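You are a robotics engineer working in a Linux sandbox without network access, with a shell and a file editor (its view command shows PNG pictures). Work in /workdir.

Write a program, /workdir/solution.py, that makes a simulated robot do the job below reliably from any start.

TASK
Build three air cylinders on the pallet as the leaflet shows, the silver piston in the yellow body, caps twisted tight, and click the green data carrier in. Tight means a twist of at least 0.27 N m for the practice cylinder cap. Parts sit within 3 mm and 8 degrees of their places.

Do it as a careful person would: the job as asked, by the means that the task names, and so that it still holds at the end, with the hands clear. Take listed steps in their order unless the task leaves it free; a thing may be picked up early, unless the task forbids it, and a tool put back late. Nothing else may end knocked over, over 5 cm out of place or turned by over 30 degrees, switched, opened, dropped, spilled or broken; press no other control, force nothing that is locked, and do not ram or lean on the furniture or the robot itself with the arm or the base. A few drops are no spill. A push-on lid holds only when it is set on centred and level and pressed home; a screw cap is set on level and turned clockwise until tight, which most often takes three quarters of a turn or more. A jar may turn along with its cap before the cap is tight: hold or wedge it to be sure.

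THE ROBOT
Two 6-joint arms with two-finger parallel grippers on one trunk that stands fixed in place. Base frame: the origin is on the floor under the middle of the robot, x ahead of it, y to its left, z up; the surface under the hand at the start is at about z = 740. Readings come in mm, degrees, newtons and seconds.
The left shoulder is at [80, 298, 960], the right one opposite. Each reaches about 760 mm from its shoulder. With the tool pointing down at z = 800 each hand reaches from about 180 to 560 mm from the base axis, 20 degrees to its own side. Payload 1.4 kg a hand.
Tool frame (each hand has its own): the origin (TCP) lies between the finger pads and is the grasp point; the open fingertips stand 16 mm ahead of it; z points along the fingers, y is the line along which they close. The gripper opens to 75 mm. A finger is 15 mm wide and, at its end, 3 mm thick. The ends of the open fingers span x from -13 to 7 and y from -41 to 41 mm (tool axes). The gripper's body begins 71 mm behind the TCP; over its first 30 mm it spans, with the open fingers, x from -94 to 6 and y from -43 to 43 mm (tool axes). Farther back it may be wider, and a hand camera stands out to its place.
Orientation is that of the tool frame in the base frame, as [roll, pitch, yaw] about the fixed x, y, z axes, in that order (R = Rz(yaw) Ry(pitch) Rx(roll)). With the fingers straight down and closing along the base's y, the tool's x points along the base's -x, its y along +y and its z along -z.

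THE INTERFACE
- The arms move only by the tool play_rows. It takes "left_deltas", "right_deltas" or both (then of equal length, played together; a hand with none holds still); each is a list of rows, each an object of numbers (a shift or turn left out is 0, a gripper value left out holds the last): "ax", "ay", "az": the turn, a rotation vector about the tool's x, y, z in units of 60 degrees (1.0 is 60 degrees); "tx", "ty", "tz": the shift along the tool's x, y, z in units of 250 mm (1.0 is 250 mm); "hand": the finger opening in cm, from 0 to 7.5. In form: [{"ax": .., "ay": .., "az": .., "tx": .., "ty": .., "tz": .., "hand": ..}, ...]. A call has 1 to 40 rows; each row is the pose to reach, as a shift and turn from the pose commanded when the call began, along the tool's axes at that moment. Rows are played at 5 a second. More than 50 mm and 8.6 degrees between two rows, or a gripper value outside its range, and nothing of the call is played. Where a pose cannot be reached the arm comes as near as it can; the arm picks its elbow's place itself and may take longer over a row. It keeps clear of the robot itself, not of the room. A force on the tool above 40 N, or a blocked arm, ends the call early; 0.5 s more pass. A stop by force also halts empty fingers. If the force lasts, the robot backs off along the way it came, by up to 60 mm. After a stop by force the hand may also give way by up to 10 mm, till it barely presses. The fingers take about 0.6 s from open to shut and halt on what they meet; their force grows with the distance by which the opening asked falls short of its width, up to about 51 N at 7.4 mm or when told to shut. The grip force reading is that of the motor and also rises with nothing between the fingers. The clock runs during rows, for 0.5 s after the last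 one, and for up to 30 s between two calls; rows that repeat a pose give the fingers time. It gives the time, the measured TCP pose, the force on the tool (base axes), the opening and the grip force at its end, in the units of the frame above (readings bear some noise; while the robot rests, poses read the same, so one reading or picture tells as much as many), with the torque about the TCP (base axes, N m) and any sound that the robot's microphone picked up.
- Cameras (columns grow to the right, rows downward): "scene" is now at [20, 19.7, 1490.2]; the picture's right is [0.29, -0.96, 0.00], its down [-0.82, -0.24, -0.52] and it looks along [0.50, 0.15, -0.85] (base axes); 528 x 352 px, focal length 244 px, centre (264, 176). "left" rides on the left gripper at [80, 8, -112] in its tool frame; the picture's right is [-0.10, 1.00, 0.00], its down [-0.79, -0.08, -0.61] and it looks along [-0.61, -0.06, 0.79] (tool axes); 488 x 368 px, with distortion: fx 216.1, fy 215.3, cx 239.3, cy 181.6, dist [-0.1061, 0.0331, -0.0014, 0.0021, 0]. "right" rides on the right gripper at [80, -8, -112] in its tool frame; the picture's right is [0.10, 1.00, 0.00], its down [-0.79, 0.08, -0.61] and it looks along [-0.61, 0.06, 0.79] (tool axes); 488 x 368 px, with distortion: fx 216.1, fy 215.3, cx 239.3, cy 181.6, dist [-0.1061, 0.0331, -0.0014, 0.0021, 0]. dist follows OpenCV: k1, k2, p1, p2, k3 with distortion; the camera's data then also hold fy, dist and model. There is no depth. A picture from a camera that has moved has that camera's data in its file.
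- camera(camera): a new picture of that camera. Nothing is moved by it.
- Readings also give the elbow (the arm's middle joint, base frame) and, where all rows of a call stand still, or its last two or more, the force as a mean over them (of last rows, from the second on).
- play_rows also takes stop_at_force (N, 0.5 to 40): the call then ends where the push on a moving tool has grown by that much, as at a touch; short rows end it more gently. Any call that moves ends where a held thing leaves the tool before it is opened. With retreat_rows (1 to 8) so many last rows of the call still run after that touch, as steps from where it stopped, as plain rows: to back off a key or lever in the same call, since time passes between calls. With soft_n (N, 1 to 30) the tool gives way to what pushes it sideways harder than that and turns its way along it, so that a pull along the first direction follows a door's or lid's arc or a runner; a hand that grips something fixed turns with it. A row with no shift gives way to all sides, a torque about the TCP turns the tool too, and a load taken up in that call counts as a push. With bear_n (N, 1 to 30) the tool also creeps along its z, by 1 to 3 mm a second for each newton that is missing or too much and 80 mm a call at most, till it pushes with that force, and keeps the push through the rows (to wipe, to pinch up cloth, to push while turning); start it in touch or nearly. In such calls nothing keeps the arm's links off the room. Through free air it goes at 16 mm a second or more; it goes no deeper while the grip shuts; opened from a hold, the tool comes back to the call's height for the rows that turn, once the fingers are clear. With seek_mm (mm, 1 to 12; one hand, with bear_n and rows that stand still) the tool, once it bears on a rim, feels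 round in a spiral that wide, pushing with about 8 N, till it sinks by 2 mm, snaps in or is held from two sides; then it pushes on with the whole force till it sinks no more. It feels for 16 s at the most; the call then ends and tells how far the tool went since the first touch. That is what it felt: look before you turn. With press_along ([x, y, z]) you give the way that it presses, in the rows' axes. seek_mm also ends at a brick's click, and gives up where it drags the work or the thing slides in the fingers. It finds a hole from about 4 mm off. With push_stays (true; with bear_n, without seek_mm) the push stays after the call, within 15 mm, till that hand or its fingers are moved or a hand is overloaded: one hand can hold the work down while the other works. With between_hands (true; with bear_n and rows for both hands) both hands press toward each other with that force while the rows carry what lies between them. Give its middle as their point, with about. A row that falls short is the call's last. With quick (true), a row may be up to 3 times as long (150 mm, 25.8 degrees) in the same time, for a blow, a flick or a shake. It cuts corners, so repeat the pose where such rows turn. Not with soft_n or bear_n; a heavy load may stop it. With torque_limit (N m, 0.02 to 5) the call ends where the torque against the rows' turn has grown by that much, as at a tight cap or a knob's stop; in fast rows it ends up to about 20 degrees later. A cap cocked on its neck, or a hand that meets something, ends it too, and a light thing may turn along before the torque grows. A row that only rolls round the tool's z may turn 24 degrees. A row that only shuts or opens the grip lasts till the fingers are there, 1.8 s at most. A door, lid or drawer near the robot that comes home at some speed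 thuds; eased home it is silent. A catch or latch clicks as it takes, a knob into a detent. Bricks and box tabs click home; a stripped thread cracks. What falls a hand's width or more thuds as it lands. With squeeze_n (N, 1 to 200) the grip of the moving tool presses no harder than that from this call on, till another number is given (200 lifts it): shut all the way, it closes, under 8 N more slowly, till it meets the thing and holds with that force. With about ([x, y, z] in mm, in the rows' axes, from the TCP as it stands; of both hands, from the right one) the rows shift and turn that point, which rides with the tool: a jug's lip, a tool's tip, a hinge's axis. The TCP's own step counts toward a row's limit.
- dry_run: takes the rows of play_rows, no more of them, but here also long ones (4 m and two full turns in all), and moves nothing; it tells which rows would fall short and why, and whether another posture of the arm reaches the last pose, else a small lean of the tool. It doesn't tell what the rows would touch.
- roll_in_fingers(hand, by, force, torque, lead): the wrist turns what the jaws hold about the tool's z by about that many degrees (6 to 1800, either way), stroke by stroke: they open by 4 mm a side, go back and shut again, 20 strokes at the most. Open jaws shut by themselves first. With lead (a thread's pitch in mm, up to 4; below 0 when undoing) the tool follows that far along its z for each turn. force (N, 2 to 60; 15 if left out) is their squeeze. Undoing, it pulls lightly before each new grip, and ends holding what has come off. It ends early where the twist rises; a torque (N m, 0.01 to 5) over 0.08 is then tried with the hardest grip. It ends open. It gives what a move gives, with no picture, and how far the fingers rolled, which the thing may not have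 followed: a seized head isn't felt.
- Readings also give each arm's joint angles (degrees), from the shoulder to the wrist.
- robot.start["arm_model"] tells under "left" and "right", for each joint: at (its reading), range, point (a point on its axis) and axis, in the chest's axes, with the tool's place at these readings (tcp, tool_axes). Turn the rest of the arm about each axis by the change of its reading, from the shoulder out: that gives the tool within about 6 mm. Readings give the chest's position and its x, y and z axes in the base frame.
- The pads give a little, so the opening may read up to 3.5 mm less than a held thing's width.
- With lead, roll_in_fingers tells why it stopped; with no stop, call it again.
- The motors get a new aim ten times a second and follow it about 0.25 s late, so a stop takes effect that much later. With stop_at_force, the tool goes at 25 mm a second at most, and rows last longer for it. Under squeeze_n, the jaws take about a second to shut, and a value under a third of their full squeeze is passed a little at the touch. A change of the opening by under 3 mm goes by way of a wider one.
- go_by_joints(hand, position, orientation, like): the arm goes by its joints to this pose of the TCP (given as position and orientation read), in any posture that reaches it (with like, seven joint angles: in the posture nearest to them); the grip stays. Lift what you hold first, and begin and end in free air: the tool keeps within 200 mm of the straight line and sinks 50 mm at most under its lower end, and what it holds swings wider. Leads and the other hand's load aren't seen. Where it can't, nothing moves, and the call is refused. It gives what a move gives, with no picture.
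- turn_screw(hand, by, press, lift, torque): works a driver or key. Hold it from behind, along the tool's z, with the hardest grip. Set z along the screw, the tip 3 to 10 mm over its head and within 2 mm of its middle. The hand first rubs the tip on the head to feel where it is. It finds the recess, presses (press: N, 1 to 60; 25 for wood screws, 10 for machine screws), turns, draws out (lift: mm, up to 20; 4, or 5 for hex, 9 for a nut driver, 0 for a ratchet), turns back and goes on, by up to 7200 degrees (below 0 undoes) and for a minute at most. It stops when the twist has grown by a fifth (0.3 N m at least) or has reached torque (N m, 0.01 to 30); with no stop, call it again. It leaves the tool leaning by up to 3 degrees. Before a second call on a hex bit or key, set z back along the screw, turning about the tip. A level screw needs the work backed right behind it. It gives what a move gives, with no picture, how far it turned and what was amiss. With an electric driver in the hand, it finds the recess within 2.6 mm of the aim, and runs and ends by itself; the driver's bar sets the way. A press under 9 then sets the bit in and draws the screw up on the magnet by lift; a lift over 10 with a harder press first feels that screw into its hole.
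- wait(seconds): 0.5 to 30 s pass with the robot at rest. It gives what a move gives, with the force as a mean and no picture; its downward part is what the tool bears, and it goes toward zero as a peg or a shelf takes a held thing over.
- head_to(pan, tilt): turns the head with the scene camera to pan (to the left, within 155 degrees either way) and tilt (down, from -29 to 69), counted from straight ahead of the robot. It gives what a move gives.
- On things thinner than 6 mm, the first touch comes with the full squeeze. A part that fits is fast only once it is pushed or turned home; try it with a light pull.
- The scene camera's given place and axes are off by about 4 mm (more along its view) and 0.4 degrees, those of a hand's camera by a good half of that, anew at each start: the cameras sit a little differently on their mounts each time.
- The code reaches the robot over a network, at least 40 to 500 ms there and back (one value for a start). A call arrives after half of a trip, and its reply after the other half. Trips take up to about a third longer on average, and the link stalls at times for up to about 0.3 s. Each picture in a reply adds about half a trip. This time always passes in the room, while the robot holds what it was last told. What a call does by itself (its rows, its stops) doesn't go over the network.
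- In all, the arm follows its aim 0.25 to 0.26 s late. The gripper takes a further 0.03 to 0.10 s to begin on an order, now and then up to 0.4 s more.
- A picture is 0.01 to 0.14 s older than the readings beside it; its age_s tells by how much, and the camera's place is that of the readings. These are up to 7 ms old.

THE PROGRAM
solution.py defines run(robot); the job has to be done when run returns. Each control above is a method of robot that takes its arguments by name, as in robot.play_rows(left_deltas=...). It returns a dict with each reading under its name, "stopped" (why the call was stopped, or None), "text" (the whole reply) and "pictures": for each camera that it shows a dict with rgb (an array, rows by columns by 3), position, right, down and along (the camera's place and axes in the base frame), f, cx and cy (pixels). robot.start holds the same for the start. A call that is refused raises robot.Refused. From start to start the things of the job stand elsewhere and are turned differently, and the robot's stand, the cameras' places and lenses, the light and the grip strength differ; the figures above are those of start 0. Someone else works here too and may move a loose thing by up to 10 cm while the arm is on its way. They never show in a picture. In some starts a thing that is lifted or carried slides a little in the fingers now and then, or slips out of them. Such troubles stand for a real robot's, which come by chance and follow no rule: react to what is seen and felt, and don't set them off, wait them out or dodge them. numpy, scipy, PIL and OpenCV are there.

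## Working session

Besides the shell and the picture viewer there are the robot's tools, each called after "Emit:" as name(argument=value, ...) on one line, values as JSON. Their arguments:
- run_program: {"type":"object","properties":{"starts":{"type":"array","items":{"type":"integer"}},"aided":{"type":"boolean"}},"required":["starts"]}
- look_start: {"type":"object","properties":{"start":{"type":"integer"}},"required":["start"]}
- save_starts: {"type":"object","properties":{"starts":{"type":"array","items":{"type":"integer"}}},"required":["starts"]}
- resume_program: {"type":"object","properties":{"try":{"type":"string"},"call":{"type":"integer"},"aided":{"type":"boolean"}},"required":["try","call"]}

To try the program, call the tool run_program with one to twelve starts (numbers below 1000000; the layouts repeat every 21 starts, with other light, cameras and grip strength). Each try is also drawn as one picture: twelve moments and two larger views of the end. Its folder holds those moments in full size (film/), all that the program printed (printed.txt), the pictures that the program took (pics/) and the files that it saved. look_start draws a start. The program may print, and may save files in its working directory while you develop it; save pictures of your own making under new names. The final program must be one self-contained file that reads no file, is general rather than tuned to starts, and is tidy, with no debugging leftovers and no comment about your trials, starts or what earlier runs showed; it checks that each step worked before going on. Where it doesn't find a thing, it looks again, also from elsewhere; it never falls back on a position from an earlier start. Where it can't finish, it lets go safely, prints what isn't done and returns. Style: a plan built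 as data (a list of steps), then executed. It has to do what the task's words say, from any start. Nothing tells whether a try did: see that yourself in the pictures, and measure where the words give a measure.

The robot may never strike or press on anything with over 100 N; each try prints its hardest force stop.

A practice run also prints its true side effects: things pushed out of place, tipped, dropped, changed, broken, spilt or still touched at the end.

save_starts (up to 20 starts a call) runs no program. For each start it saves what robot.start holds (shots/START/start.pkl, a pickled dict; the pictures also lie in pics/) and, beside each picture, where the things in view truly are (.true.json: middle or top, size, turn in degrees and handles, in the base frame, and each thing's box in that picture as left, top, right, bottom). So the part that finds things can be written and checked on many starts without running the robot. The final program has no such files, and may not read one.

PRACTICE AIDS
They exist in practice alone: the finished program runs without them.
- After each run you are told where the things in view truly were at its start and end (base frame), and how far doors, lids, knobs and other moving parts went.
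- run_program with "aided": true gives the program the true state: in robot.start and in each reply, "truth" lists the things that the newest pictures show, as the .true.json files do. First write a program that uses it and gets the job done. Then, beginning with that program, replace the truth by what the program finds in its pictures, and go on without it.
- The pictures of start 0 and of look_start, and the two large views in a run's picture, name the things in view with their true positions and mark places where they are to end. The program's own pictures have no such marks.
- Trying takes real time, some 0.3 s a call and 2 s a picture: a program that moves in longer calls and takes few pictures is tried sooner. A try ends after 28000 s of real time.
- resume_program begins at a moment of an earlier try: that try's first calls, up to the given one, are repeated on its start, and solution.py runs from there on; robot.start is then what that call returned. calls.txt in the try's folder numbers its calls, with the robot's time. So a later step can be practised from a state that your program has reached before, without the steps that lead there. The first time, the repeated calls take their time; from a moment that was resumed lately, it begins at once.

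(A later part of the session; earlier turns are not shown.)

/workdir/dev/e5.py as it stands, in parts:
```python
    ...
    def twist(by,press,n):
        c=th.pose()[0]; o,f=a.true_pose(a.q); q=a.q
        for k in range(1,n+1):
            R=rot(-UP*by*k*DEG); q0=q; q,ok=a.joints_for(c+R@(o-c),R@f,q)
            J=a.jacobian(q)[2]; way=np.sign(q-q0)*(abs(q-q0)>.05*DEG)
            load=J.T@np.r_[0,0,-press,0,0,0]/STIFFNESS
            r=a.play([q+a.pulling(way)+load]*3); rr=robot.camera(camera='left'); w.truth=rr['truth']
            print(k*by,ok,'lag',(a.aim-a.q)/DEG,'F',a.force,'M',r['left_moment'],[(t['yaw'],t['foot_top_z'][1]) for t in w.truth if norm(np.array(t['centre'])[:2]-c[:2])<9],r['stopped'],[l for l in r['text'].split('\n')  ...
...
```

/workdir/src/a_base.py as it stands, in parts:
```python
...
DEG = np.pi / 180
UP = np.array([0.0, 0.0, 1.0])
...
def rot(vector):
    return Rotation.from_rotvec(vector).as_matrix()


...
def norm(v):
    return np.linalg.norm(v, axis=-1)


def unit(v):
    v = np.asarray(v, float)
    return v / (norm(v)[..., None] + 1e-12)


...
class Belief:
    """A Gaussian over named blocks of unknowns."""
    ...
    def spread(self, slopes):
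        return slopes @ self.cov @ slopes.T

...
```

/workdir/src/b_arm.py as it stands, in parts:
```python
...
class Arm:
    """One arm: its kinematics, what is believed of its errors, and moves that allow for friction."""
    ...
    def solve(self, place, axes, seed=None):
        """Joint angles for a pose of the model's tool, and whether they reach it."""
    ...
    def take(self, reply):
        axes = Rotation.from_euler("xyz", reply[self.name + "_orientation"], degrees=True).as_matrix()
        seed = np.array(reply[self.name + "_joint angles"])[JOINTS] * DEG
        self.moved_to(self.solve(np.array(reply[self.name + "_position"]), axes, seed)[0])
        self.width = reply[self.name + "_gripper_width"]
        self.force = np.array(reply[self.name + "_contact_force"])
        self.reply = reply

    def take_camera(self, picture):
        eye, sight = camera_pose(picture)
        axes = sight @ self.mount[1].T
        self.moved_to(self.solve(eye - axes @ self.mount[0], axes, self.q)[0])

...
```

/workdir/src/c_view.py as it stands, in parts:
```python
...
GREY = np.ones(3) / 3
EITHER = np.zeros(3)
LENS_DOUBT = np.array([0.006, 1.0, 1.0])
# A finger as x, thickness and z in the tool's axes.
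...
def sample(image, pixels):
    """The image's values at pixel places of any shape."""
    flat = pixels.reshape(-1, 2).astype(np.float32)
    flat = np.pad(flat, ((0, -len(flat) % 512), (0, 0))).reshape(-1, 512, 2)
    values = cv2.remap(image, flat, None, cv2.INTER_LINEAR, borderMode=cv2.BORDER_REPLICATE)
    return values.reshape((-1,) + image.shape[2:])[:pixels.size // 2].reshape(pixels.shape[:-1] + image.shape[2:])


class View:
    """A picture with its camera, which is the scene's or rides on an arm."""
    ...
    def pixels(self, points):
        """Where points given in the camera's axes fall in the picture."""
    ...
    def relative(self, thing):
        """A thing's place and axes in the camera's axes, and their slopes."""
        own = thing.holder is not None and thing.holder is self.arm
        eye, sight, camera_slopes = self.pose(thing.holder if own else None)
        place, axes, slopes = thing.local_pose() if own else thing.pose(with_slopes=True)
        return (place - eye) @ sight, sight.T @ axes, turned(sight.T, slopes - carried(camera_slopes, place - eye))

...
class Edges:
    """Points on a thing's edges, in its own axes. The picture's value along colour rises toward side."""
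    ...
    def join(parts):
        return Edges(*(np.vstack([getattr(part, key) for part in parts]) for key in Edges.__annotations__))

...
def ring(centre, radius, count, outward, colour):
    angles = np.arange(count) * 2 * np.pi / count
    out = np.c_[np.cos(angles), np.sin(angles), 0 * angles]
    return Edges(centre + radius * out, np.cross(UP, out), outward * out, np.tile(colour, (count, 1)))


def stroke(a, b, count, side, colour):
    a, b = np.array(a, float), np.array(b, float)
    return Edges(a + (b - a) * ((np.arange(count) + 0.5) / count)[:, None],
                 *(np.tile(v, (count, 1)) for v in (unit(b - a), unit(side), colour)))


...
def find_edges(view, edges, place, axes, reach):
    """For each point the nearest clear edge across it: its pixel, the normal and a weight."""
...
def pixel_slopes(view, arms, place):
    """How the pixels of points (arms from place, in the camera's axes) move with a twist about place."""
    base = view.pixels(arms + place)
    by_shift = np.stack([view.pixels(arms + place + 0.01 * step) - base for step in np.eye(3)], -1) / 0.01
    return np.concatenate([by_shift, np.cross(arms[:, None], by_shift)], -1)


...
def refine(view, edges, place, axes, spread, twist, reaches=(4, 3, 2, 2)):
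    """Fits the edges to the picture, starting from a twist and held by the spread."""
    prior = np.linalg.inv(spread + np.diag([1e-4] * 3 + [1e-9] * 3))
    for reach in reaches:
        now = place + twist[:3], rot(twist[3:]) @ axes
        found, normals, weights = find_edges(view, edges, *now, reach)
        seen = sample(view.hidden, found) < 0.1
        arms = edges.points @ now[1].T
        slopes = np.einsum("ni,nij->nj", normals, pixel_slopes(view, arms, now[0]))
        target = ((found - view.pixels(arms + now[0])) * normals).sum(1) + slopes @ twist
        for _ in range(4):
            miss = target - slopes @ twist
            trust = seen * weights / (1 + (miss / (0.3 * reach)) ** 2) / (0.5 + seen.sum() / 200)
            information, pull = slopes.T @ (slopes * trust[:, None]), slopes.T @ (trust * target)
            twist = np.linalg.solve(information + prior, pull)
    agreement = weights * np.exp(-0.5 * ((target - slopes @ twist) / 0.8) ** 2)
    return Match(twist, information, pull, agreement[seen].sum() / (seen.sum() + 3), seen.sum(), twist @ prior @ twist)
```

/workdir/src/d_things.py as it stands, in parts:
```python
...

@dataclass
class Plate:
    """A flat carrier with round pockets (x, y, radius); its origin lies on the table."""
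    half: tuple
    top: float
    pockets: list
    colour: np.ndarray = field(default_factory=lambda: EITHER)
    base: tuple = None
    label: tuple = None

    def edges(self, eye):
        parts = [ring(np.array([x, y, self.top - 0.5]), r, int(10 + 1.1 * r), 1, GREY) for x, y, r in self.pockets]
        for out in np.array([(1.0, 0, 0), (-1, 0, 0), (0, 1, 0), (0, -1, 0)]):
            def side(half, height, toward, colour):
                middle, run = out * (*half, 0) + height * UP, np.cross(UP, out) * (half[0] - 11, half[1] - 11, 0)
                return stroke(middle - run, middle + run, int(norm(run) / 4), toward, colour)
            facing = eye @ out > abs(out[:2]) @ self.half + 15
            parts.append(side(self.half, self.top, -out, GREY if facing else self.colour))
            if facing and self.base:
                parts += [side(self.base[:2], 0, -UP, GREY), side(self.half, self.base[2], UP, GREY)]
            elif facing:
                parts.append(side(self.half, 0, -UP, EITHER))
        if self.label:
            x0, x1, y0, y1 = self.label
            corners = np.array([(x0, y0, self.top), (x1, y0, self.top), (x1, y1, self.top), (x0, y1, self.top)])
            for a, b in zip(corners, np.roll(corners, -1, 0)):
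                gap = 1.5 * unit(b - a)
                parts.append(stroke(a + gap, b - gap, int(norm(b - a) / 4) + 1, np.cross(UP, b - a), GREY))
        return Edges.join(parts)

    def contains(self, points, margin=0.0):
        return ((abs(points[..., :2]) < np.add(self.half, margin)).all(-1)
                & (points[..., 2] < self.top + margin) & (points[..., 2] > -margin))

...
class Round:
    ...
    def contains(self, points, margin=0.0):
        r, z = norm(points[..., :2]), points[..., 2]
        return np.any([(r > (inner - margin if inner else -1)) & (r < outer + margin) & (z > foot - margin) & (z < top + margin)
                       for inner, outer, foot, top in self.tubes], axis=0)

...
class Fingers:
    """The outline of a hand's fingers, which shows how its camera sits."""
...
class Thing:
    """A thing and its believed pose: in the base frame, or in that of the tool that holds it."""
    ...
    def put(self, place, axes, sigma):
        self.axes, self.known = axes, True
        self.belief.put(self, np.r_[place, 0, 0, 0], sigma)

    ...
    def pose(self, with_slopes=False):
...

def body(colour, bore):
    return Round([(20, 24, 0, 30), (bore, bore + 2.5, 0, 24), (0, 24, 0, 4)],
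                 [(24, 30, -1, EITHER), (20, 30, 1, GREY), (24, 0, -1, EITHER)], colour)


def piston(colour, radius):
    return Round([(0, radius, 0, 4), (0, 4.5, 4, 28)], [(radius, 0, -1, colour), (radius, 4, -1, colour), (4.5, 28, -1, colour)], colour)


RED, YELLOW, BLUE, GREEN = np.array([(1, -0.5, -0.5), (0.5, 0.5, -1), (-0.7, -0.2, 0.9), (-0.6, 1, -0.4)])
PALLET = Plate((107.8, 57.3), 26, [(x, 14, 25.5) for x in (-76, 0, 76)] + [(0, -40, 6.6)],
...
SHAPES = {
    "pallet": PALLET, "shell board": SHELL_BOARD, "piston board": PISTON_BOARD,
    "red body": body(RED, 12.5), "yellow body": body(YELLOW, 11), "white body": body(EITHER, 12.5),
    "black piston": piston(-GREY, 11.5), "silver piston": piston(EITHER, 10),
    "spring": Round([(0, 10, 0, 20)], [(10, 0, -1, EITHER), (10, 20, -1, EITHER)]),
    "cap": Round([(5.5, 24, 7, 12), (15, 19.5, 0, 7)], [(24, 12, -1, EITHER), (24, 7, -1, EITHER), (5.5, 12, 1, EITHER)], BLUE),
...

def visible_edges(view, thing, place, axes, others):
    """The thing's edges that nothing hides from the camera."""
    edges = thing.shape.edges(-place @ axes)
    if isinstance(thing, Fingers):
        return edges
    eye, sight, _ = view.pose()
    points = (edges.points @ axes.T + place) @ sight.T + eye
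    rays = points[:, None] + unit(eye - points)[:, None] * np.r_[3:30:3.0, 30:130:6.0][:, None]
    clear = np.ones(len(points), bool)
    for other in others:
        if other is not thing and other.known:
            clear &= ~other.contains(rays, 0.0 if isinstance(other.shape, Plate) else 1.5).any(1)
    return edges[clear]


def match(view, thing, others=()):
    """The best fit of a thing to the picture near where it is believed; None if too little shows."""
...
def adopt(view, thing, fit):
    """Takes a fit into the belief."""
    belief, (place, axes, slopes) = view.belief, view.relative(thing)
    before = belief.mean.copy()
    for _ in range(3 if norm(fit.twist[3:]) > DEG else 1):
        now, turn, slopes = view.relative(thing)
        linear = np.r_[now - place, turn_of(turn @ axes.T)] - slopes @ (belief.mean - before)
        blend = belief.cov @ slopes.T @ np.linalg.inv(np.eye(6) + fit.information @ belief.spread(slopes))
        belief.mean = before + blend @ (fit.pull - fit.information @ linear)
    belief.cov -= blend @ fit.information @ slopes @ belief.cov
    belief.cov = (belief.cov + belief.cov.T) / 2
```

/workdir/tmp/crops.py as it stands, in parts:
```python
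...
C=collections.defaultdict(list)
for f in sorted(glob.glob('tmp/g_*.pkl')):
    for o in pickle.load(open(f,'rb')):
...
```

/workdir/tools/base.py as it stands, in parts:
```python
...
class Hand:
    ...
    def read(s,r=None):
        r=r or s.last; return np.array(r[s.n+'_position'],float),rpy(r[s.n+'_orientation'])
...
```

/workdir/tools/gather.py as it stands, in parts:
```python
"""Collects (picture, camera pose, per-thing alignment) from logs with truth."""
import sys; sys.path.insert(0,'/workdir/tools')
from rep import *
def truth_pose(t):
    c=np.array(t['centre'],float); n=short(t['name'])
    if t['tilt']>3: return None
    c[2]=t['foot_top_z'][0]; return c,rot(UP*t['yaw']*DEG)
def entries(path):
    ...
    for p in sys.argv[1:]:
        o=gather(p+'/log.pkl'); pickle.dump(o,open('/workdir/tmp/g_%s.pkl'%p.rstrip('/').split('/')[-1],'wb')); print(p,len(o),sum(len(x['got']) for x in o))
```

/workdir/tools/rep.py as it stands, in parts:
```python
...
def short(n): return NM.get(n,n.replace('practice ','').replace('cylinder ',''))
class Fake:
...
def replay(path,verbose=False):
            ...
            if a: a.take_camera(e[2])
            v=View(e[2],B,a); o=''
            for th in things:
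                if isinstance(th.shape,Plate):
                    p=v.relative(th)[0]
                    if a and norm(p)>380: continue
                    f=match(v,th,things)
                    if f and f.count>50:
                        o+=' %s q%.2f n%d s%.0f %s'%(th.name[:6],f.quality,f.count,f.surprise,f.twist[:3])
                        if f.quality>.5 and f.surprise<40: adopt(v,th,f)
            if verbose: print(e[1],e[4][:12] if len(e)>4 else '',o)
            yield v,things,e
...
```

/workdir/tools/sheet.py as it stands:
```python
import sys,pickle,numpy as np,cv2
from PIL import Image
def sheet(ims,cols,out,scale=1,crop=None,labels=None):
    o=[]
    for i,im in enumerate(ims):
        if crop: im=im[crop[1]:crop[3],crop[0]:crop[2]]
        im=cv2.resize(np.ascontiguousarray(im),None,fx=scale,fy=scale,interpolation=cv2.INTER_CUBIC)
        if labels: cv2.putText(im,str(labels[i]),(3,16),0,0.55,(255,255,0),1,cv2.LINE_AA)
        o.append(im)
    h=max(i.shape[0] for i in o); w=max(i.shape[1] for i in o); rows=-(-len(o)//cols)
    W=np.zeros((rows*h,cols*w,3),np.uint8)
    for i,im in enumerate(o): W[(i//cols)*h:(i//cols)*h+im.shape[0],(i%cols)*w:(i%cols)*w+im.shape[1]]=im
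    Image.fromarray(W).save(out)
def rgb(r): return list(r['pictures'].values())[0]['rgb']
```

View /workdir/tmp/a.png

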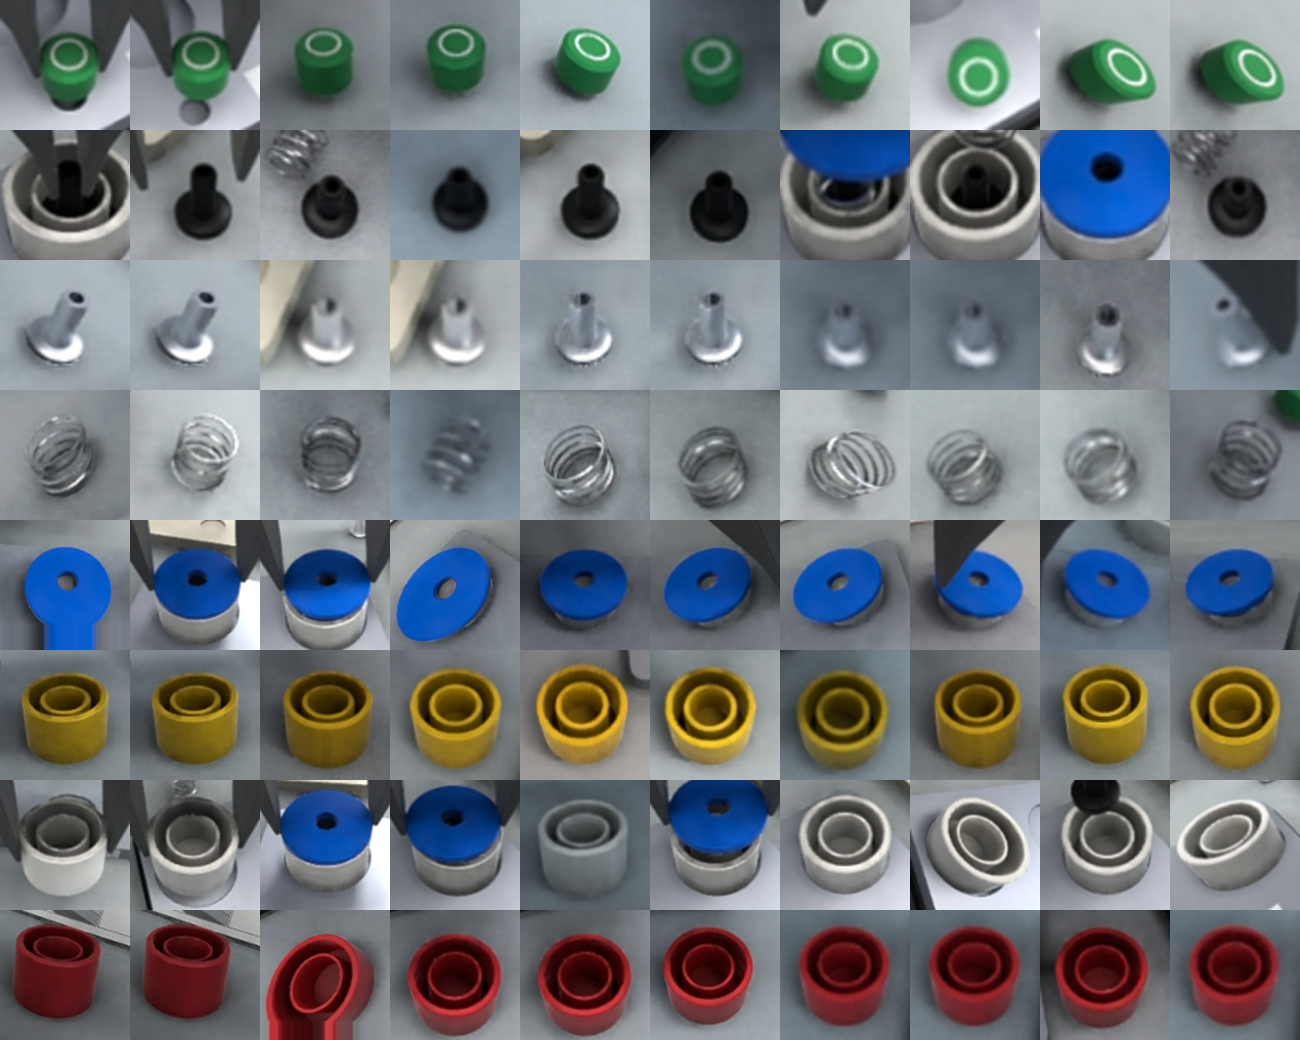

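```bash
cd /workdir && python - <<'E'
import re
s=open('src/d_things.py').read()
old=s[s.index('@dataclass\nclass Round'):s.index('    def contains(self, points, margin=0.0):\n        r, z')]
new='''@dataclass
class Round:
    """A part about its z axis. It fills tubes (inner radius, outer radius, foot, top); it shows the outline of
    drums (radius, foot, top) in its colour, and marks (radius, height, outward, colour)."""
    tubes: list
    drums: list
    marks: list
    colour: np.ndarray = field(default_factory=lambda: EITHER)

    def edges(self, eye):
        parts = [ring(z * UP, r, int(12 + 1.3 * r), outward, colour) for r, z, outward, colour in self.marks]
        toward = unit(eye * [1, 1, 0])
        for r, foot, top in self.drums:
            for z, sign in ((foot, 1), (top, -1)):
                rim = ring(z * UP, r, int(14 + 1.5 * r), -1, self.colour)
                parts.append(rim[(eye[2] - z) * sign * ((rim.points - eye) * rim.sides).sum(1) > 0])
            near = r / max(norm(eye[:2]), r + 1)
            if top - foot > 6 and norm(eye[:2]) > 0.3 * abs(eye[2] - top) + r:
                for sign in (1, -1):
                    out = toward * near + sign * np.cross(UP, toward) * np.sqrt(1 - near ** 2)
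                    parts.append(stroke(r * out + (foot + 1) * UP, r * out + (top - 1) * UP, int((top - foot) / 3), -out, self.colour))
        edges = Edges.join(parts)
        rays = edges.points[:, None] + unit(eye - edges.points)[:, None] * np.arange(2.0, 60, 1.5)[:, None]
        return edges[~self.contains(rays, -0.6).any(1)]

'''
s=s.replace(old,new)
old=s[s.index('def body(colour'):s.index('RED, YELLOW')]
new='''def body(colour, bore):
    return Round([(20, 24, 0, 30), (bore, bore + 2.1, 0, 27), (0, 24, 0, 4)], [(24, 0, 30)],
                 [(20, 30, 1, GREY), (bore + 2.1, 27, -1, GREY), (bore, 27, 1, GREY)], colour)


def piston(colour, radius, marks):
    return Round([(0, radius, 0, 4), (0, 4.7, 4, 28)], [(radius, 0.2, 3.9), (4.7, 12, 28)], marks, colour)


'''
s=s.replace(old,new)
old=s[s.index('    "red body": body'):s.index('def visible_edges')]
new='''    "red body": body(RED, 12.3), "yellow body": body(YELLOW, 10.9), "white body": body(EITHER, 12.3),
    "black piston": piston(-GREY, 11.5, []), "silver piston": piston(EITHER, 10, [(2.3, 28, 1, GREY)]),
    "spring": Round([(0, 10, 0, 20)], [(10, 0, 20)], []),
    "cap": Round([(5.5, 24, 7, 12), (15, 19.5, 0, 7)], [(24, 7, 12)], [(5.3, 12, 1, EITHER)], BLUE),
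    "carrier": Round([(0, 10, 7, 20), (0, 6, 0, 7)], [(10, 7, 19)], [(6.4, 20.3, -1, GREY), (3.4, 20.3, 1, GREY)], GREEN),
}


'''
s=s.replace(old,new)
open('src/d_things.py','w').write(s)
E
cat > tools/ba.py <<'E'
"""Bundle adjustment: camera pose per picture, thing pose per (run,truth), lens per (run,hand), offsets per edge group."""
import sys; sys.path.insert(0,'/workdir/tools')
from rep import *
import scipy.sparse as sp, scipy.sparse.linalg as spl, collections
from gather import truth_pose
LENS=float(sys.argv[1]) if len(sys.argv)>1 else 1
def groups(name,sh,e):
    out=[]
    for p,t,s in zip(e.points,e.tangents,e.sides):
        if isinstance(sh,Round):
            r=norm(p[:2]); n=name if 'body' not in name else ('ybody' if 'yellow' in name and r<18 else 'wbody' if 'white' in name else 'body')
            out.append(((n,round(r,1),'side' if abs(t[2])>.5 else round(p[2],1)),np.r_[unit(p[:2]),0],abs(t[2])<.5))
        else:
            pk=[(x,y,r) for x,y,r in sh.pockets if abs(norm(p[:2]-(x,y))-r)<1e-3]
            if pk: out.append(((name,'pocket',pk[0][2]),np.r_[unit(p[:2]-pk[0][:2]),0],True))
            else:
                k=int(abs(t[0])>.5); d=np.eye(3)[k]*np.sign(p[k]); lab=abs(p[k])<sh.half[k]-1
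                out.append(((name,'label' if lab else 'xy'[k],round(p[k] if lab else abs(p[k]),1),round(p[2],1)),d,True))
    return out
idx={}; prior=[]
def block(key,sig):
    if key not in idx: idx[key]=np.arange(len(prior),len(prior)+len(sig)); prior.extend(sig)
    return idx[key]
pics=[]
for f in sorted(glob.glob('tmp/g_*.pkl')):
    last=None
    for i,o in enumerate(pickle.load(open(f,'rb'))):
        pl=[g for g in o['got'] if isinstance(SHAPES[g['name']],Plate)]
        if not pl: continue
        if last is not None and norm(o['cam'][0]-last)<25: continue
        last=o['cam'][0]
        g=min(pl,key=lambda g:norm(g['rel'][0])); P,A=truth_pose(g['t']); sight=A@g['rel'][1].T; eye=P-sight@g['rel'][0]
        B=Belief(); B.put('scene',np.zeros(6),np.zeros(6)); v=View(o['pic'],B); v.hidden=o['hidden'].astype(np.float32); v.given=(eye,sight); v.slopes={}
        th=[]
        for t in o['truth']:
            n=short(t['name'])
            if n in SHAPES and truth_pose(t):
                T=Thing(B,n,SHAPES[n]); T.put(*truth_pose(t),np.zeros(6)); T.t=t; th.append(T)
        items=[]
        for T in th:
            p,A,_=v.relative(T); plate=isinstance(T.shape,Plate)
            if norm(p)>(330 if plate else 260) or p[2]<30: continue
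            if not plate and (T.t['foot_top_z'][0] not in(740,762,751) or (T.t['foot_top_z'][0]==762 and o['width']<55)): continue
            e=visible_edges(v,T,p,A,th)
            if len(e.points)<12: continue
            G=groups(T.name,T.shape,e)
            items.append(dict(T=T,P=T.pose(),e=e,gi=np.array([block(g[0],[1,1]) for g in G]),gd=np.array([g[1] for g in G]),gz=np.array([g[2] for g in G]),
                              ti=block((f,T.name,tuple(T.t['centre'])),[.4,.4,.02 if T.t['foot_top_z'][0]==740 else .3,.4*DEG*plate+1e-6])))
        pics.append(dict(v=v,items=items,ci=block((f,i),[30]*3+[.2]*3),li=block((f,o['hand'],'lens'),np.array([2,2,2,.01])*LENS+1e-7),f0=v.focal.copy(),c0=v.centre.copy(),d0=v.dist.copy(),given=(eye,sight)))
x=np.zeros(len(prior)); prior=np.array(prior); print(len(pics),len(x))
for it,reach in enumerate([3,3,2.5,2,2,2]):
    R,Cc,V,b,W=[],[],[],[],[]; n=0; stat=collections.defaultdict(list)
    for pc in pics:
        v=pc['v']; c=x[pc['ci']]; l=x[pc['li']]; eye,sight=pc['given'][0]+c[:3],rot(c[3:])@pc['given'][1]
        v.focal=pc['f0']+l[0]; v.centre=pc['c0']+l[1:3]; v.dist=pc['d0']+np.r_[l[3],0,0,0,0]
        for m in pc['items']:
            t=x[m['ti']]; P,A=m['P'][0]+t[:3],rot(UP*t[3])@m['P'][1]; e=m['e']
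            pts=e.points+m['gd']*x[m['gi'][:,0]][:,None]+UP*(x[m['gi'][:,1]]*m['gz'])[:,None]
            e=Edges(pts,e.tangents,e.sides,e.colours); p,ax=(P-eye)@sight,sight.T@A
            found,nr,w=find_edges(v,e,p,ax,reach); ok=sample(v.hidden,found)<.1
            cam=pts@ax.T+p; u=v.pixels(cam); r=((found-u)*nr).sum(1)
            D=np.einsum('ni,nij->nj',nr,pixel_slopes(v,pts@ax.T,p)[:,:,:3])@sight.T; wp=pts@A.T+P
            xy=cam[:,:2]/cam[:,2:]; J=np.c_[-D,-np.cross(wp-eye,D),D,np.cross(wp-P,D)[:,2],(D*(m['gd']@A.T)).sum(1),D[:,2]*m['gz'],(nr*(u-v.centre)).sum(1)/216,nr,(nr*xy).sum(1)*216*(xy**2).sum(1)]
            cols=np.c_[np.tile(np.r_[pc['ci'],m['ti']],(len(r),1)),m['gi'],np.tile(pc['li'],(len(r),1))]
            ww=w*ok/(1+(r/(.25*reach))**2)/.7**2
            R.append(np.repeat(np.arange(n,n+len(r)),J.shape[1])); Cc.append(cols.ravel()); V.append(J.ravel()); b.append(r); W.append(ww); n+=len(r)
            for g,a in zip(m['gi'][ok,0],(w*np.exp(-.5*(r/.8)**2))[ok]): stat[g].append(a)
    J=sp.csr_matrix((np.concatenate(V),(np.concatenate(R),np.concatenate(Cc))),shape=(n,len(x))); b=np.concatenate(b); W=np.concatenate(W)
    H=(J.T@sp.diags(W)@J+sp.diags(prior**-2.)).toarray(); x+=np.linalg.solve(H,J.T@(W*b)-x/prior**2); print('rms',np.sqrt((W*b*b).sum()/W.sum()).round(3),end=' ')
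sd=np.sqrt(np.diag(np.linalg.inv(H))); print()
for k in sorted([k for k in idx if not k[0].startswith('tmp')],key=str):
    i=idx[k]
    if len(stat[i[0]])>10: print(*k,'|',x[i],sd[i],'q%.2f n%d'%(np.mean(stat[i[0]]),len(stat[i[0]])))
if LENS:
  for k in idx:
    if k[-1]=='lens': print(k[0][6:-4],k[1],x[idx[k]]*[1,1,1,100],sd[idx[k]]*[1,1,1,100])
d=collections.defaultdict(list)
for k in idx:
    if len(k)==3 and k[0].startswith('tmp') and k[-1]!='lens' and sd[idx[k]][0]<.3: d[k[1]].append(x[idx[k]][:2])
print({k:(len(v),np.std(v).round(2)) for k,v in d.items()})
E
time python tools/ba.py 1
```

```text
251 2334
rms 0.555 rms 0.417 rms 0.343 rms 0.292 rms 0.287 rms 0.285 
black piston 11.5 0.2 | [-0.58  0.11] [0.05 0.22] q0.83 n822
black piston 11.5 3.9 | [-0.46  0.59] [0.05 0.22] q0.81 n733
black piston 4.7 side | [-0.21  0.  ] [0.04 1.  ] q0.48 n531
black piston 4.7 12.0 | [ 0.38 -6.67] [0.1  0.31] q0.30 n585
black piston 4.7 28.0 | [-0.48 -1.27] [0.06 0.22] q0.76 n573
body 12.3 27.0 | [-0.33 -0.04] [0.05 0.21] q0.57 n336
body 14.4 27.0 | [-0.12  0.15] [0.05 0.2 ] q0.59 n374
body 20.0 30.0 | [0.28 0.55] [0.03 0.18] q0.75 n917
body 24.0 side | [-0.41  0.  ] [0.04 1.  ] q0.68 n413
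body 24.0 0.0 | [-0.42  1.71] [0.07 0.24] q0.73 n519
body 24.0 30.0 | [-0.34  0.44] [0.06 0.2 ] q0.73 n690
cap 24.0 12.0 | [-0.33  0.27] [0.04 0.19] q0.98 n1552
cap 24.0 7.0 | [-0.66  1.81] [0.05 0.2 ] q0.90 n1343
cap 5.3 12.0 | [0.23 0.54] [0.02 0.18] q0.94 n1058
carrier 10.0 side | [-0.45  0.  ] [0.04 1.  ] q0.69 n252
carrier 10.0 19.0 | [-0.57  0.41] [0.07 0.22] q0.70 n491
carrier 10.0 7.0 | [-0.54 -1.58] [0.07 0.23] q0.74 n450
carrier 3.4 20.3 | [ 0.97 -0.09] [0.04 0.19] q0.71 n520
carrier 6.4 20.3 | [-0.09 -0.11] [0.03 0.19] q0.68 n649
pallet label -34.6 26.0 | [-0.38  0.24] [0.03 0.16] q0.87 n1832
pallet label -48.9 26.0 | [-0.62  0.29] [0.03 0.16] q0.78 n1820
pallet label 27.6 26.0 | [-0.04  0.48] [0.03 0.16] q0.86 n632
pallet label 75.1 26.0 | [-0.24  0.47] [0.04 0.17] q0.83 n578
pallet pocket 25.5 | [ 0.19 -0.36] [0.01 0.15] q0.88 n15330
pallet pocket 6.6 | [-0.18 -0.01] [0.02 0.15] q0.73 n2611
pallet x 107.8 13.0 | [-0.25 -1.  ] [0.08 0.27] q0.74 n391
pallet x 107.8 26.0 | [-0.08  0.28] [0.03 0.15] q0.83 n2617
pallet x 110.0 0.0 | [0.74 0.92] [0.08 0.27] q0.77 n396
pallet y 57.3 13.0 | [-1.16 -1.85] [0.04 0.18] q0.76 n2162
pallet y 57.3 26.0 | [-0.49 -0.18] [0.02 0.15] q0.80 n6358
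pallet y 60.0 0.0 | [0.48 1.5 ] [0.04 0.18] q0.77 n2113
piston board pocket 11 | [0.32 0.2 ] [0.02 0.17] q0.79 n2556
piston board pocket 12.4 | [ 0.21 -0.1 ] [0.02 0.16] q0.84 n3064
piston board pocket 7 | [-0.33  0.54] [0.04 0.18] q0.88 n438
piston board x 100.0 0.0 | [-1.82 -6.1 ] [0.15 0.3 ] q0.57 n420
piston board x 100.0 14.0 | [ 0.16 -0.1 ] [0.04 0.17] q0.92 n1194
piston board y 80.0 0.0 | [-1.02  0.22] [0.11 0.27] q0.58 n778
piston board y 80.0 14.0 | [0.33 0.3 ] [0.04 0.17] q0.97 n1561
shell board pocket 25.1 | [0.43 0.67] [0.01 0.16] q0.84 n5081
shell board x 110.0 0.0 | [2.4  0.46] [0.11 0.31] q0.48 n537
shell board x 110.0 14.0 | [0.02 0.9 ] [0.03 0.16] q0.74 n1477
shell board y 80.0 0.0 | [-1.19  1.12] [0.07 0.23] q0.74 n510
shell board y 80.0 14.0 | [-0.06  1.21] [0.03 0.16] q0.78 n1320
silver piston 10.0 0.2 | [-0.96  2.73] [0.16 0.4 ] q0.76 n151
silver piston 10.0 3.9 | [0.08 0.25] [0.11 0.39] q0.64 n159
silver piston 2.3 28.0 | [ 0.07 -0.09] [0.05 0.25] q0.73 n180
silver piston 4.7 side | [0.09 0.  ] [0.06 1.  ] q0.76 n114
silver piston 4.7 12.0 | [0.41 0.23] [0.12 0.44] q0.49 n120
silver piston 4.7 28.0 | [-0.47 -2.05] [0.1  0.29] q0.59 n149
spring 10.0 side | [-0.21  0.  ] [0.02 1.  ] q0.61 n1358
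spring 10.0 0.0 | [-0.25  0.13] [0.04 0.18] q0.70 n1686
spring 10.0 20.0 | [-0.23 -0.21] [0.04 0.17] q0.60 n1847
wbody 12.3 27.0 | [-0.2  -0.34] [0.03 0.19] q0.88 n564
wbody 14.4 27.0 | [-0.03 -0.04] [0.03 0.19] q0.95 n634
wbody 20.0 30.0 | [0.42 0.2 ] [0.03 0.19] q0.95 n822
wbody 24.0 side | [0.02 0.  ] [0.04 1.  ] q0.90 n386
wbody 24.0 0.0 | [-0.05  1.21] [0.09 0.4 ] q0.74 n199
wbody 24.0 30.0 | [-0.18  0.42] [0.05 0.2 ] q0.96 n640
ybody 10.9 27.0 | [0.18 0.21] [0.04 0.2 ] q0.81 n302
ybody 13.0 27.0 | [1.08 0.34] [0.04 0.2 ] q0.83 n327
005_start17 left [-0.24 -0.8  -0.99  0.15] [0.66 0.32 0.79 0.09]
005_start17 right [ 0.1  -0.81  1.51  0.03] [0.68 0.37 0.92 0.14]
005_start3 left [ 0.33 -0.14 -0.21 -0.03] [0.61 0.29 0.79 0.09]
005_start3 right [-0.51 -0.34 -0.21  0.01] [0.59 0.31 0.8  0.12]
005_start9 left [ 2.15  0.47 -1.81  0.04] [0.86 0.38 1.11 0.16]
005_start9 right [-0.49  0.45 -0.   -0.01] [0.78 0.35 1.02 0.15]
006_start13 left [-0.07 -0.17  0.03 -0.15] [0.71 0.4  0.88 0.12]
006_start13 right [ 0.49 -0.32  0.82 -0.12] [0.96 0.7  1.19 0.19]
006_start15 left [ 0.18 -1.12 -0.93  0.1 ] [0.86 0.45 0.92 0.13]
006_start15 right [ 0.66  0.2  -0.62  0.13] [0.78 0.41 0.93 0.12]
006_start2 left [ 0.19 -1.74 -2.59 -0.07] [0.7  0.34 0.87 0.11]
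006_start2 right [ 1.68  1.25 -0.9  -0.25] [0.88 0.44 1.19 0.12]
006_start4 left [-0.35 -0.46 -1.66  0.18] [0.79 0.49 0.9  0.15]
006_start4 right [ 0.49  1.08  0.22 -0.07] [0.95 0.59 1.17 0.19]
006_start6 left [-0.85 -0.27  0.34 -0.01] [0.63 0.42 0.82 0.11]
006_start6 right [-0.47 -0.8  -0.92  0.19] [0.62 0.44 0.79 0.09]
006_start7 left [2.73 1.28 0.14 0.18] [0.88 0.45 1.04 0.1 ]
006_start7 right [ 0.14  1.82 -0.71 -0.66] [0.93 0.43 1.02 0.1 ]
010_start0 left [ 3.14 -1.11  1.03  0.26] [0.48 0.24 0.66 0.07]
011_start0 left [ 2.53 -0.26 -0.17  0.26] [0.48 0.25 0.63 0.07]
012_start0 left [ 1.74 -0.87 -0.9   0.18] [0.42 0.16 0.47 0.04]
{'pallet': (12, np.float64(0.67)), 'black piston': (13, np.float64(0.65)), 'shell board': (10, np.float64(0.43)), 'spring': (24, np.float64(0.42)), 'carrier': (8, np.float64(0.65)), 'red body': (5, np.float64(0.3)), 'piston board': (8, np.float64(0.5)), 'silver piston': (4, np.float64(0.18)), 'white body': (13, np.float64(0.37)), 'cap': (27, np.float64(0.27)), 'yellow body': (5, np.float64(0.26))}
real	0m28.910s
user	0m26.904s
sys	0m2.434s
```

```bash
cd /workdir && python - <<'E'
s=open('src/d_things.py').read()
old=s[s.index('def body(colour'):s.index('def visible_edges')]
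new='''def body(colour, bore):
    return Round([(20, 24, 0, 30), (bore, 14.3, 0, 27), (0, 24, 0, 4)], [(23.8, 1.3, 30.2)],
                 [(20.3, 30.2, 1, GREY), (14.3, 27, -1, GREY), (bore, 27, 1, GREY)], colour)


def piston(colour, radius, marks):
    return Round([(0, radius, 0, 4), (0, 4.5, 4, 27)], [(radius, 0.3, 4.2), (4.5, None, 26.4)], marks, colour)


RED, YELLOW, BLUE, GREEN = np.array([(1, -0.5, -0.5), (0.5, 0.5, -1), (-0.7, -0.2, 0.9), (-0.6, 1, -0.4)])
PALLET = Plate((107.7, 56.9), 26, [(x, 14, 25.7) for x in (-76, 0, 76)] + [(0, -40, 6.4)],
               base=(110.6, 60.4), label=(27.6, 74.9, -48.3, -34.2))
SHELL_BOARD = Plate((110, 80), 14.9, [(x, -42, 25.5) for x in (-76, 0, 76)])
PISTON_BOARD = Plate((100.1, 80.2), 14.1, [(x, y, r) for x in (-76, 0, 76) for y, r in ((-50, 12.6), (0, 11.3))]
                     + [(0, 50, 6.7)], GREY)
SHAPES = {
    "pallet": PALLET, "shell board": SHELL_BOARD, "piston board": PISTON_BOARD,
    "red body": body(RED, 12), "yellow body": body(YELLOW, 11), "white body": body(EITHER, 12),
    "black piston": piston(-GREY, 11, []), "silver piston": piston(EITHER, 10, [(2.35, 27.5, 1, GREY)]),
    "spring": Round([(0, 10, 0, 20)], [(9.8, 0, 19.7)], []),
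    "cap": Round([(5.5, 24, 8, 12), (15, 19.5, 0, 8)], [(23.5, 8.5, 12.2)], [(5.5, 12.3, 1, EITHER)], BLUE),
    "carrier": Round([(0, 9.5, 5.5, 20), (0, 6, 0, 5.5)], [(9.5, 5.4, 19.2)], [(6.3, 20, -1, GREY), (4.4, 20, 1, GREY)], GREEN),
}


'''
s=s.replace(old,new)
s=s.replace('''            for z, sign in ((foot, 1), (top, -1)):
                rim = ring(z * UP, r, int(14 + 1.5 * r), -1, self.colour)
                parts.append(rim[(eye[2] - z) * sign * ((rim.points - eye) * rim.sides).sum(1) > 0])
''','''            for z, sign in ((top, -1), (foot, 1))[:1 if foot is None else 2]:
                rim = ring(z * UP, r, int(14 + 1.5 * r), -1, self.colour)
                parts.append(rim[(eye[2] - z) * sign * ((rim.points - eye) * rim.sides).sum(1) > 0])
            foot = top / 2 if foot is None else foot
''')
s=s.replace('''                parts += [side(self.base[:2], 0, -UP, GREY), side(self.half, self.base[2], UP, GREY)]
            elif facing:
                parts.append(side(self.half, 0, -UP, EITHER))
''','''                parts += [side(self.base, 1, -UP, GREY), side(self.half, 12, UP, GREY)]
''')
s=s.replace('self.top - 0.5]','self.top - 0.6]')
open('src/d_things.py','w').write(s)
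E
time python tools/ba.py 0
```

```text
251 2324
rms 0.533 rms 0.398 rms 0.336 rms 0.289 rms 0.284 rms 0.281 
black piston 11.0 0.3 | [-0.05 -0.49] [0.05 0.22] q0.83 n803
black piston 11.0 4.2 | [ 0.05 -0.21] [0.05 0.23] q0.83 n701
black piston 4.5 side | [0.04 0.  ] [0.04 1.  ] q0.48 n426
black piston 4.5 26.4 | [-0.23 -0.15] [0.06 0.22] q0.77 n546
body 12.0 27.0 | [-0.04 -0.09] [0.05 0.21] q0.56 n336
body 14.3 27.0 | [-0.03  0.09] [0.05 0.2 ] q0.58 n374
body 20.3 30.2 | [-0.01  0.27] [0.03 0.18] q0.76 n915
body 23.8 side | [-0.19  0.  ] [0.04 1.  ] q0.66 n370
body 23.8 1.3 | [-0.17  0.35] [0.07 0.24] q0.74 n504
body 23.8 30.2 | [-0.13  0.17] [0.06 0.21] q0.73 n677
cap 23.5 12.2 | [0.17 0.14] [0.04 0.19] q0.98 n1520
cap 23.5 8.5 | [-0.15  0.45] [0.05 0.2 ] q0.90 n1312
cap 5.5 12.3 | [0.03 0.31] [0.02 0.19] q0.94 n1116
carrier 4.4 20.0 | [-0.   -0.27] [0.04 0.2 ] q0.67 n556
carrier 6.3 20.0 | [ 0.  -0.3] [0.03 0.2 ] q0.64 n649
carrier 9.5 side | [0.05 0.  ] [0.05 1.  ] q0.64 n253
carrier 9.5 19.2 | [-0.06 -0.33] [0.07 0.22] q0.65 n477
carrier 9.5 5.4 | [-0.1  -0.53] [0.08 0.24] q0.70 n431
pallet label -34.2 26.0 | [-0.06  0.12] [0.03 0.16] q0.87 n1832
pallet label -48.3 26.0 | [-0.13  0.16] [0.03 0.16] q0.79 n1821
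pallet label 27.6 26.0 | [-0.03  0.24] [0.03 0.17] q0.85 n634
pallet label 74.9 26.0 | [-0.06  0.3 ] [0.04 0.17] q0.84 n577
pallet pocket 25.7 | [-0.03 -0.41] [0.01 0.15] q0.88 n15363
pallet pocket 6.4 | [-0.04 -0.04] [0.02 0.16] q0.71 n2607
pallet x 107.7 12.0 | [-0.26 -0.31] [0.08 0.27] q0.74 n390
pallet x 107.7 26.0 | [-0.03  0.18] [0.03 0.16] q0.81 n2617
pallet x 110.6 1.0 | [ 0.18 -0.04] [0.08 0.27] q0.77 n397
pallet y 56.9 12.0 | [-1.   -1.31] [0.04 0.18] q0.76 n2228
pallet y 56.9 26.0 | [-0.21 -0.3 ] [0.02 0.16] q0.80 n6356
pallet y 60.4 1.0 | [0.1  0.56] [0.04 0.18] q0.77 n2172
piston board pocket 11.3 | [ 0.02 -0.15] [0.02 0.17] q0.79 n2555
piston board pocket 12.6 | [-0.   -0.37] [0.02 0.17] q0.84 n3065
piston board pocket 6.7 | [-0.03  0.19] [0.04 0.18] q0.87 n438
piston board x 100.1 14.1 | [ 0.07 -0.5 ] [0.04 0.17] q0.92 n1192
piston board y 80.2 14.1 | [ 0.04 -0.15] [0.04 0.17] q0.97 n1559
shell board pocket 25.5 | [ 0.02 -0.11] [0.01 0.16] q0.85 n5233
shell board x 110.0 14.9 | [0.04 0.04] [0.03 0.17] q0.74 n1485
shell board y 80.0 14.9 | [-0.12  0.25] [0.03 0.17] q0.78 n1337
silver piston 10.0 0.3 | [-0.76  2.53] [0.15 0.39] q0.77 n150
silver piston 10.0 4.2 | [-0.01 -0.23] [0.11 0.41] q0.65 n159
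silver piston 2.3 27.5 | [-0.07  0.04] [0.11 0.32] q0.72 n40
silver piston 2.4 27.5 | [ 0.02 -0.04] [0.05 0.26] q0.73 n153
silver piston 4.5 side | [0.29 0.  ] [0.07 1.  ] q0.77 n91
silver piston 4.5 26.4 | [-0.45 -0.85] [0.1 0.3] q0.61 n139
spring 9.8 side | [-0.09  0.  ] [0.02 1.  ] q0.60 n1358
spring 9.8 0.0 | [-0.1  -0.09] [0.04 0.18] q0.68 n1629
spring 9.8 19.7 | [-0.13 -0.01] [0.04 0.18] q0.59 n1783
wbody 12.0 27.0 | [ 0.07 -0.3 ] [0.03 0.2 ] q0.88 n563
wbody 14.3 27.0 | [0.04 0.01] [0.03 0.19] q0.95 n634
wbody 20.3 30.2 | [0.07 0.06] [0.03 0.19] q0.95 n822
wbody 23.8 side | [0.18 0.  ] [0.04 1.  ] q0.89 n350
wbody 23.8 1.3 | [0.17 0.53] [0.08 0.35] q0.73 n361
wbody 23.8 30.2 | [-0.02  0.25] [0.05 0.21] q0.96 n625
ybody 11.0 27.0 | [0.09 0.12] [0.04 0.2 ] q0.85 n296
ybody 14.3 27.0 | [-0.19  0.24] [0.04 0.2 ] q0.85 n348
{'pallet': (12, np.float64(0.68)), 'black piston': (14, np.float64(0.67)), 'shell board': (10, np.float64(0.42)), 'spring': (23, np.float64(0.44)), 'carrier': (8, np.float64(0.53)), 'red body': (5, np.float64(0.21)), 'piston board': (8, np.float64(0.51)), 'silver piston': (4, np.float64(0.23)), 'white body': (14, np.float64(0.39)), 'cap': (27, np.float64(0.29)), 'yellow body': (4, np.float64(0.33))}
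real	0m27.536s
user	0m25.586s
sys	0m2.361s
```

```bash
cd /workdir && python - <<'E'
s=open('src/d_things.py').read()
s=s.replace("side(self.half, 12, UP, GREY)]","side(np.subtract(self.half, (0.3, 1)), 11, UP, GREY)]")
s=s.replace('''def piston(colour, radius, marks):
    return Round([(0, radius, 0, 4), (0, 4.5, 4, 27)], [(radius, 0.3, 4.2), (4.5, None, 26.4)], marks, colour)''','''def piston(colour, radius, foot, marks):
    return Round([(0, radius, 0, 4), (0, 4.5, 4, 27)], [(radius, foot, 4), (4.4, None, 26)], marks, colour)''')
s=s.replace('piston(-GREY, 11, [])','piston(-GREY, 11, 0, [])').replace('piston(EITHER, 10, [','piston(EITHER, 10, 3, [')
s=s.replace('''    before = belief.mean.copy()
''','''    before, soften = belief.mean.copy(), np.linalg.inv(np.eye(6) + fit.information * FIT_DOUBT ** 2)
    information, pull = soften @ fit.information, soften @ fit.pull
''').replace('''np.eye(6) + fit.information @ belief.spread(slopes))
        belief.mean = before + blend @ (fit.pull - fit.information @ linear)
    belief.cov -= blend @ fit.information @ slopes @ belief.cov''','''np.eye(6) + information @ belief.spread(slopes))
        belief.mean = before + blend @ (pull - information @ linear)
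    belief.cov -= blend @ information @ slopes @ belief.cov''')
open('src/d_things.py','w').write(s)
s=open('src/c_view.py').read()
s=s.replace("LENS_DOUBT = np.array([0.006, 1.0, 1.0])","FIT_DOUBT = np.r_[0.25, 0.25, 0.5, [0.2 * DEG] * 3]")
open('src/c_view.py','w').write(s)
E
cat > tools/drift.py <<'E'
import sys; sys.path.insert(0,'/workdir/tools')
from rep import *
from gather import entries,truth_pose
E=entries(sys.argv[1]+'/log.pkl'); st=next(E)[1]; B=Belief(); rb=Fake(st); arms={h:Arm(rb,B,h) for h in('left','right')}
for h,a in arms.items():
    v=View(st['pictures'][h],B,a); v.hidden*=0; F=Fingers(a); adopt(v,F,match(v,F))
things=None; k=0
for e in E:
    if e[0]=='j': a=arms[e[1]]; a.aim=e[2]; a.take(e[3]); continue
    if things is None:
        things=[]
        for t in e[3]:
            n=short(t['name'])
            if n in SHAPES and truth_pose(t):
                th=Thing(B,n,SHAPES[n]); th.put(*truth_pose(t),[.4,.4,.05,0,0,.4*DEG*isinstance(th.shape,Plate)]); th.t=t; things.append(th)
    if e[1]=='scene': continue
    a=arms[e[1]]; a.take_camera(e[2]); v=View(e[2],B,a); o=''; k+=1
    for th in things:
        if not isinstance(th.shape,Plate) or norm(v.relative(th)[0])>380: continue
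        f=match(v,th,things)
        if f and f.count>50:
            if f.quality>.45 and f.surprise<40: adopt(v,th,f)
            o+=' | %s q%.2f n%d s%.0f %s off %s'%(th.name[:4],f.quality,f.count,f.surprise,f.twist[:3].round(1),(th.pose()[0]-truth_pose(th.t)[0]).round(1))
    if k%int(sys.argv[2])==0: print(k,o)
print(B['left','mount'][:3],B['left','mount'][3:]/DEG)
E
python tools/drift.py runs/010_start0 2
```

```text
2  | pall q0.92 n128 s0 [-0.   0.6 -0.1] off [-0. -0. -0.] | shel q0.75 n74 s58 [ 7.6 -4.2 -7. ] off [0. 0. 0.]
4  | pall q0.75 n208 s2 [-3.2  2.5 -1.8] off [-0. -0. -0.]
6  | pall q0.77 n174 s1 [ 0.1 -0.4  0.5] off [-0. -0. -0.]
8  | pall q0.71 n186 s0 [0.1 0.1 0.1] off [-0. -0. -0.]
10  | pall q0.77 n138 s2 [-0.9 -0.1 -0.3] off [-0. -0. -0.]
12  | pall q0.66 n181 s2 [-0.7  0.   1.1] off [-0. -0. -0.]
14  | pall q0.78 n188 s1 [ 0.1  0.  -0.5] off [-0. -0. -0.]
16  | pall q0.90 n101 s1 [-1.3 -0.4  0.2] off [-0. -0.  0.] | shel q0.68 n81 s26 [ 0.3 -3.9 -6.3] off [-0.4  0.5  0. ]
18  | pall q0.92 n63 s1 [-0.   0.9  0.1] off [ 0.4 -0.5  0. ] | shel q0.77 n111 s4 [ 0.6 -0.6 -1.1] off [-0.4  0.6 -0. ]
20  | pall q0.77 n191 s0 [ 0.1  0.  -0.2] off [ 0.4 -0.7  0. ]
22  | pall q0.72 n205 s1 [0.1 0.5 0.5] off [ 0.4 -0.7  0. ]
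24  | pall q0.77 n95 s2 [ 0.5  0.1 -1. ] off [ 0.4 -0.7  0. ] | shel q0.71 n76 s44 [3.1 2.5 0.3] off [-0.4  0.6 -0. ]
26  | pall q0.70 n205 s0 [-0.2 -0.2  0.1] off [ 0.4 -0.7  0. ]
28  | pall q0.73 n177 s0 [-0.   0.1  0.5] off [ 0.4 -0.7  0. ]
30  | pall q0.94 n78 s2 [-1.1 -0.2  0.9] off [ 0.4 -0.7  0. ] | shel q0.84 n64 s1 [-0.2 -0.4 -0.1] off [-0.4  0.7 -0. ]
32  | pall q0.91 n76 s2 [ 0.5 -1.3 -0.1] off [ 0.4 -0.8  0. ] | shel q0.83 n64 s1 [ 0.2  0.  -0.6] off [-0.5  0.8  0. ]
34  | pall q0.86 n215 s1 [-0.1 -0.4  0. ] off [ 0.4 -0.8 -0. ]
36  | pall q0.77 n257 s0 [-0.3 -0.4 -0.1] off [ 0.4 -0.8 -0. ]
[ 1.78  1.68 -1.64] [-0.14  0.06  0.06]
```

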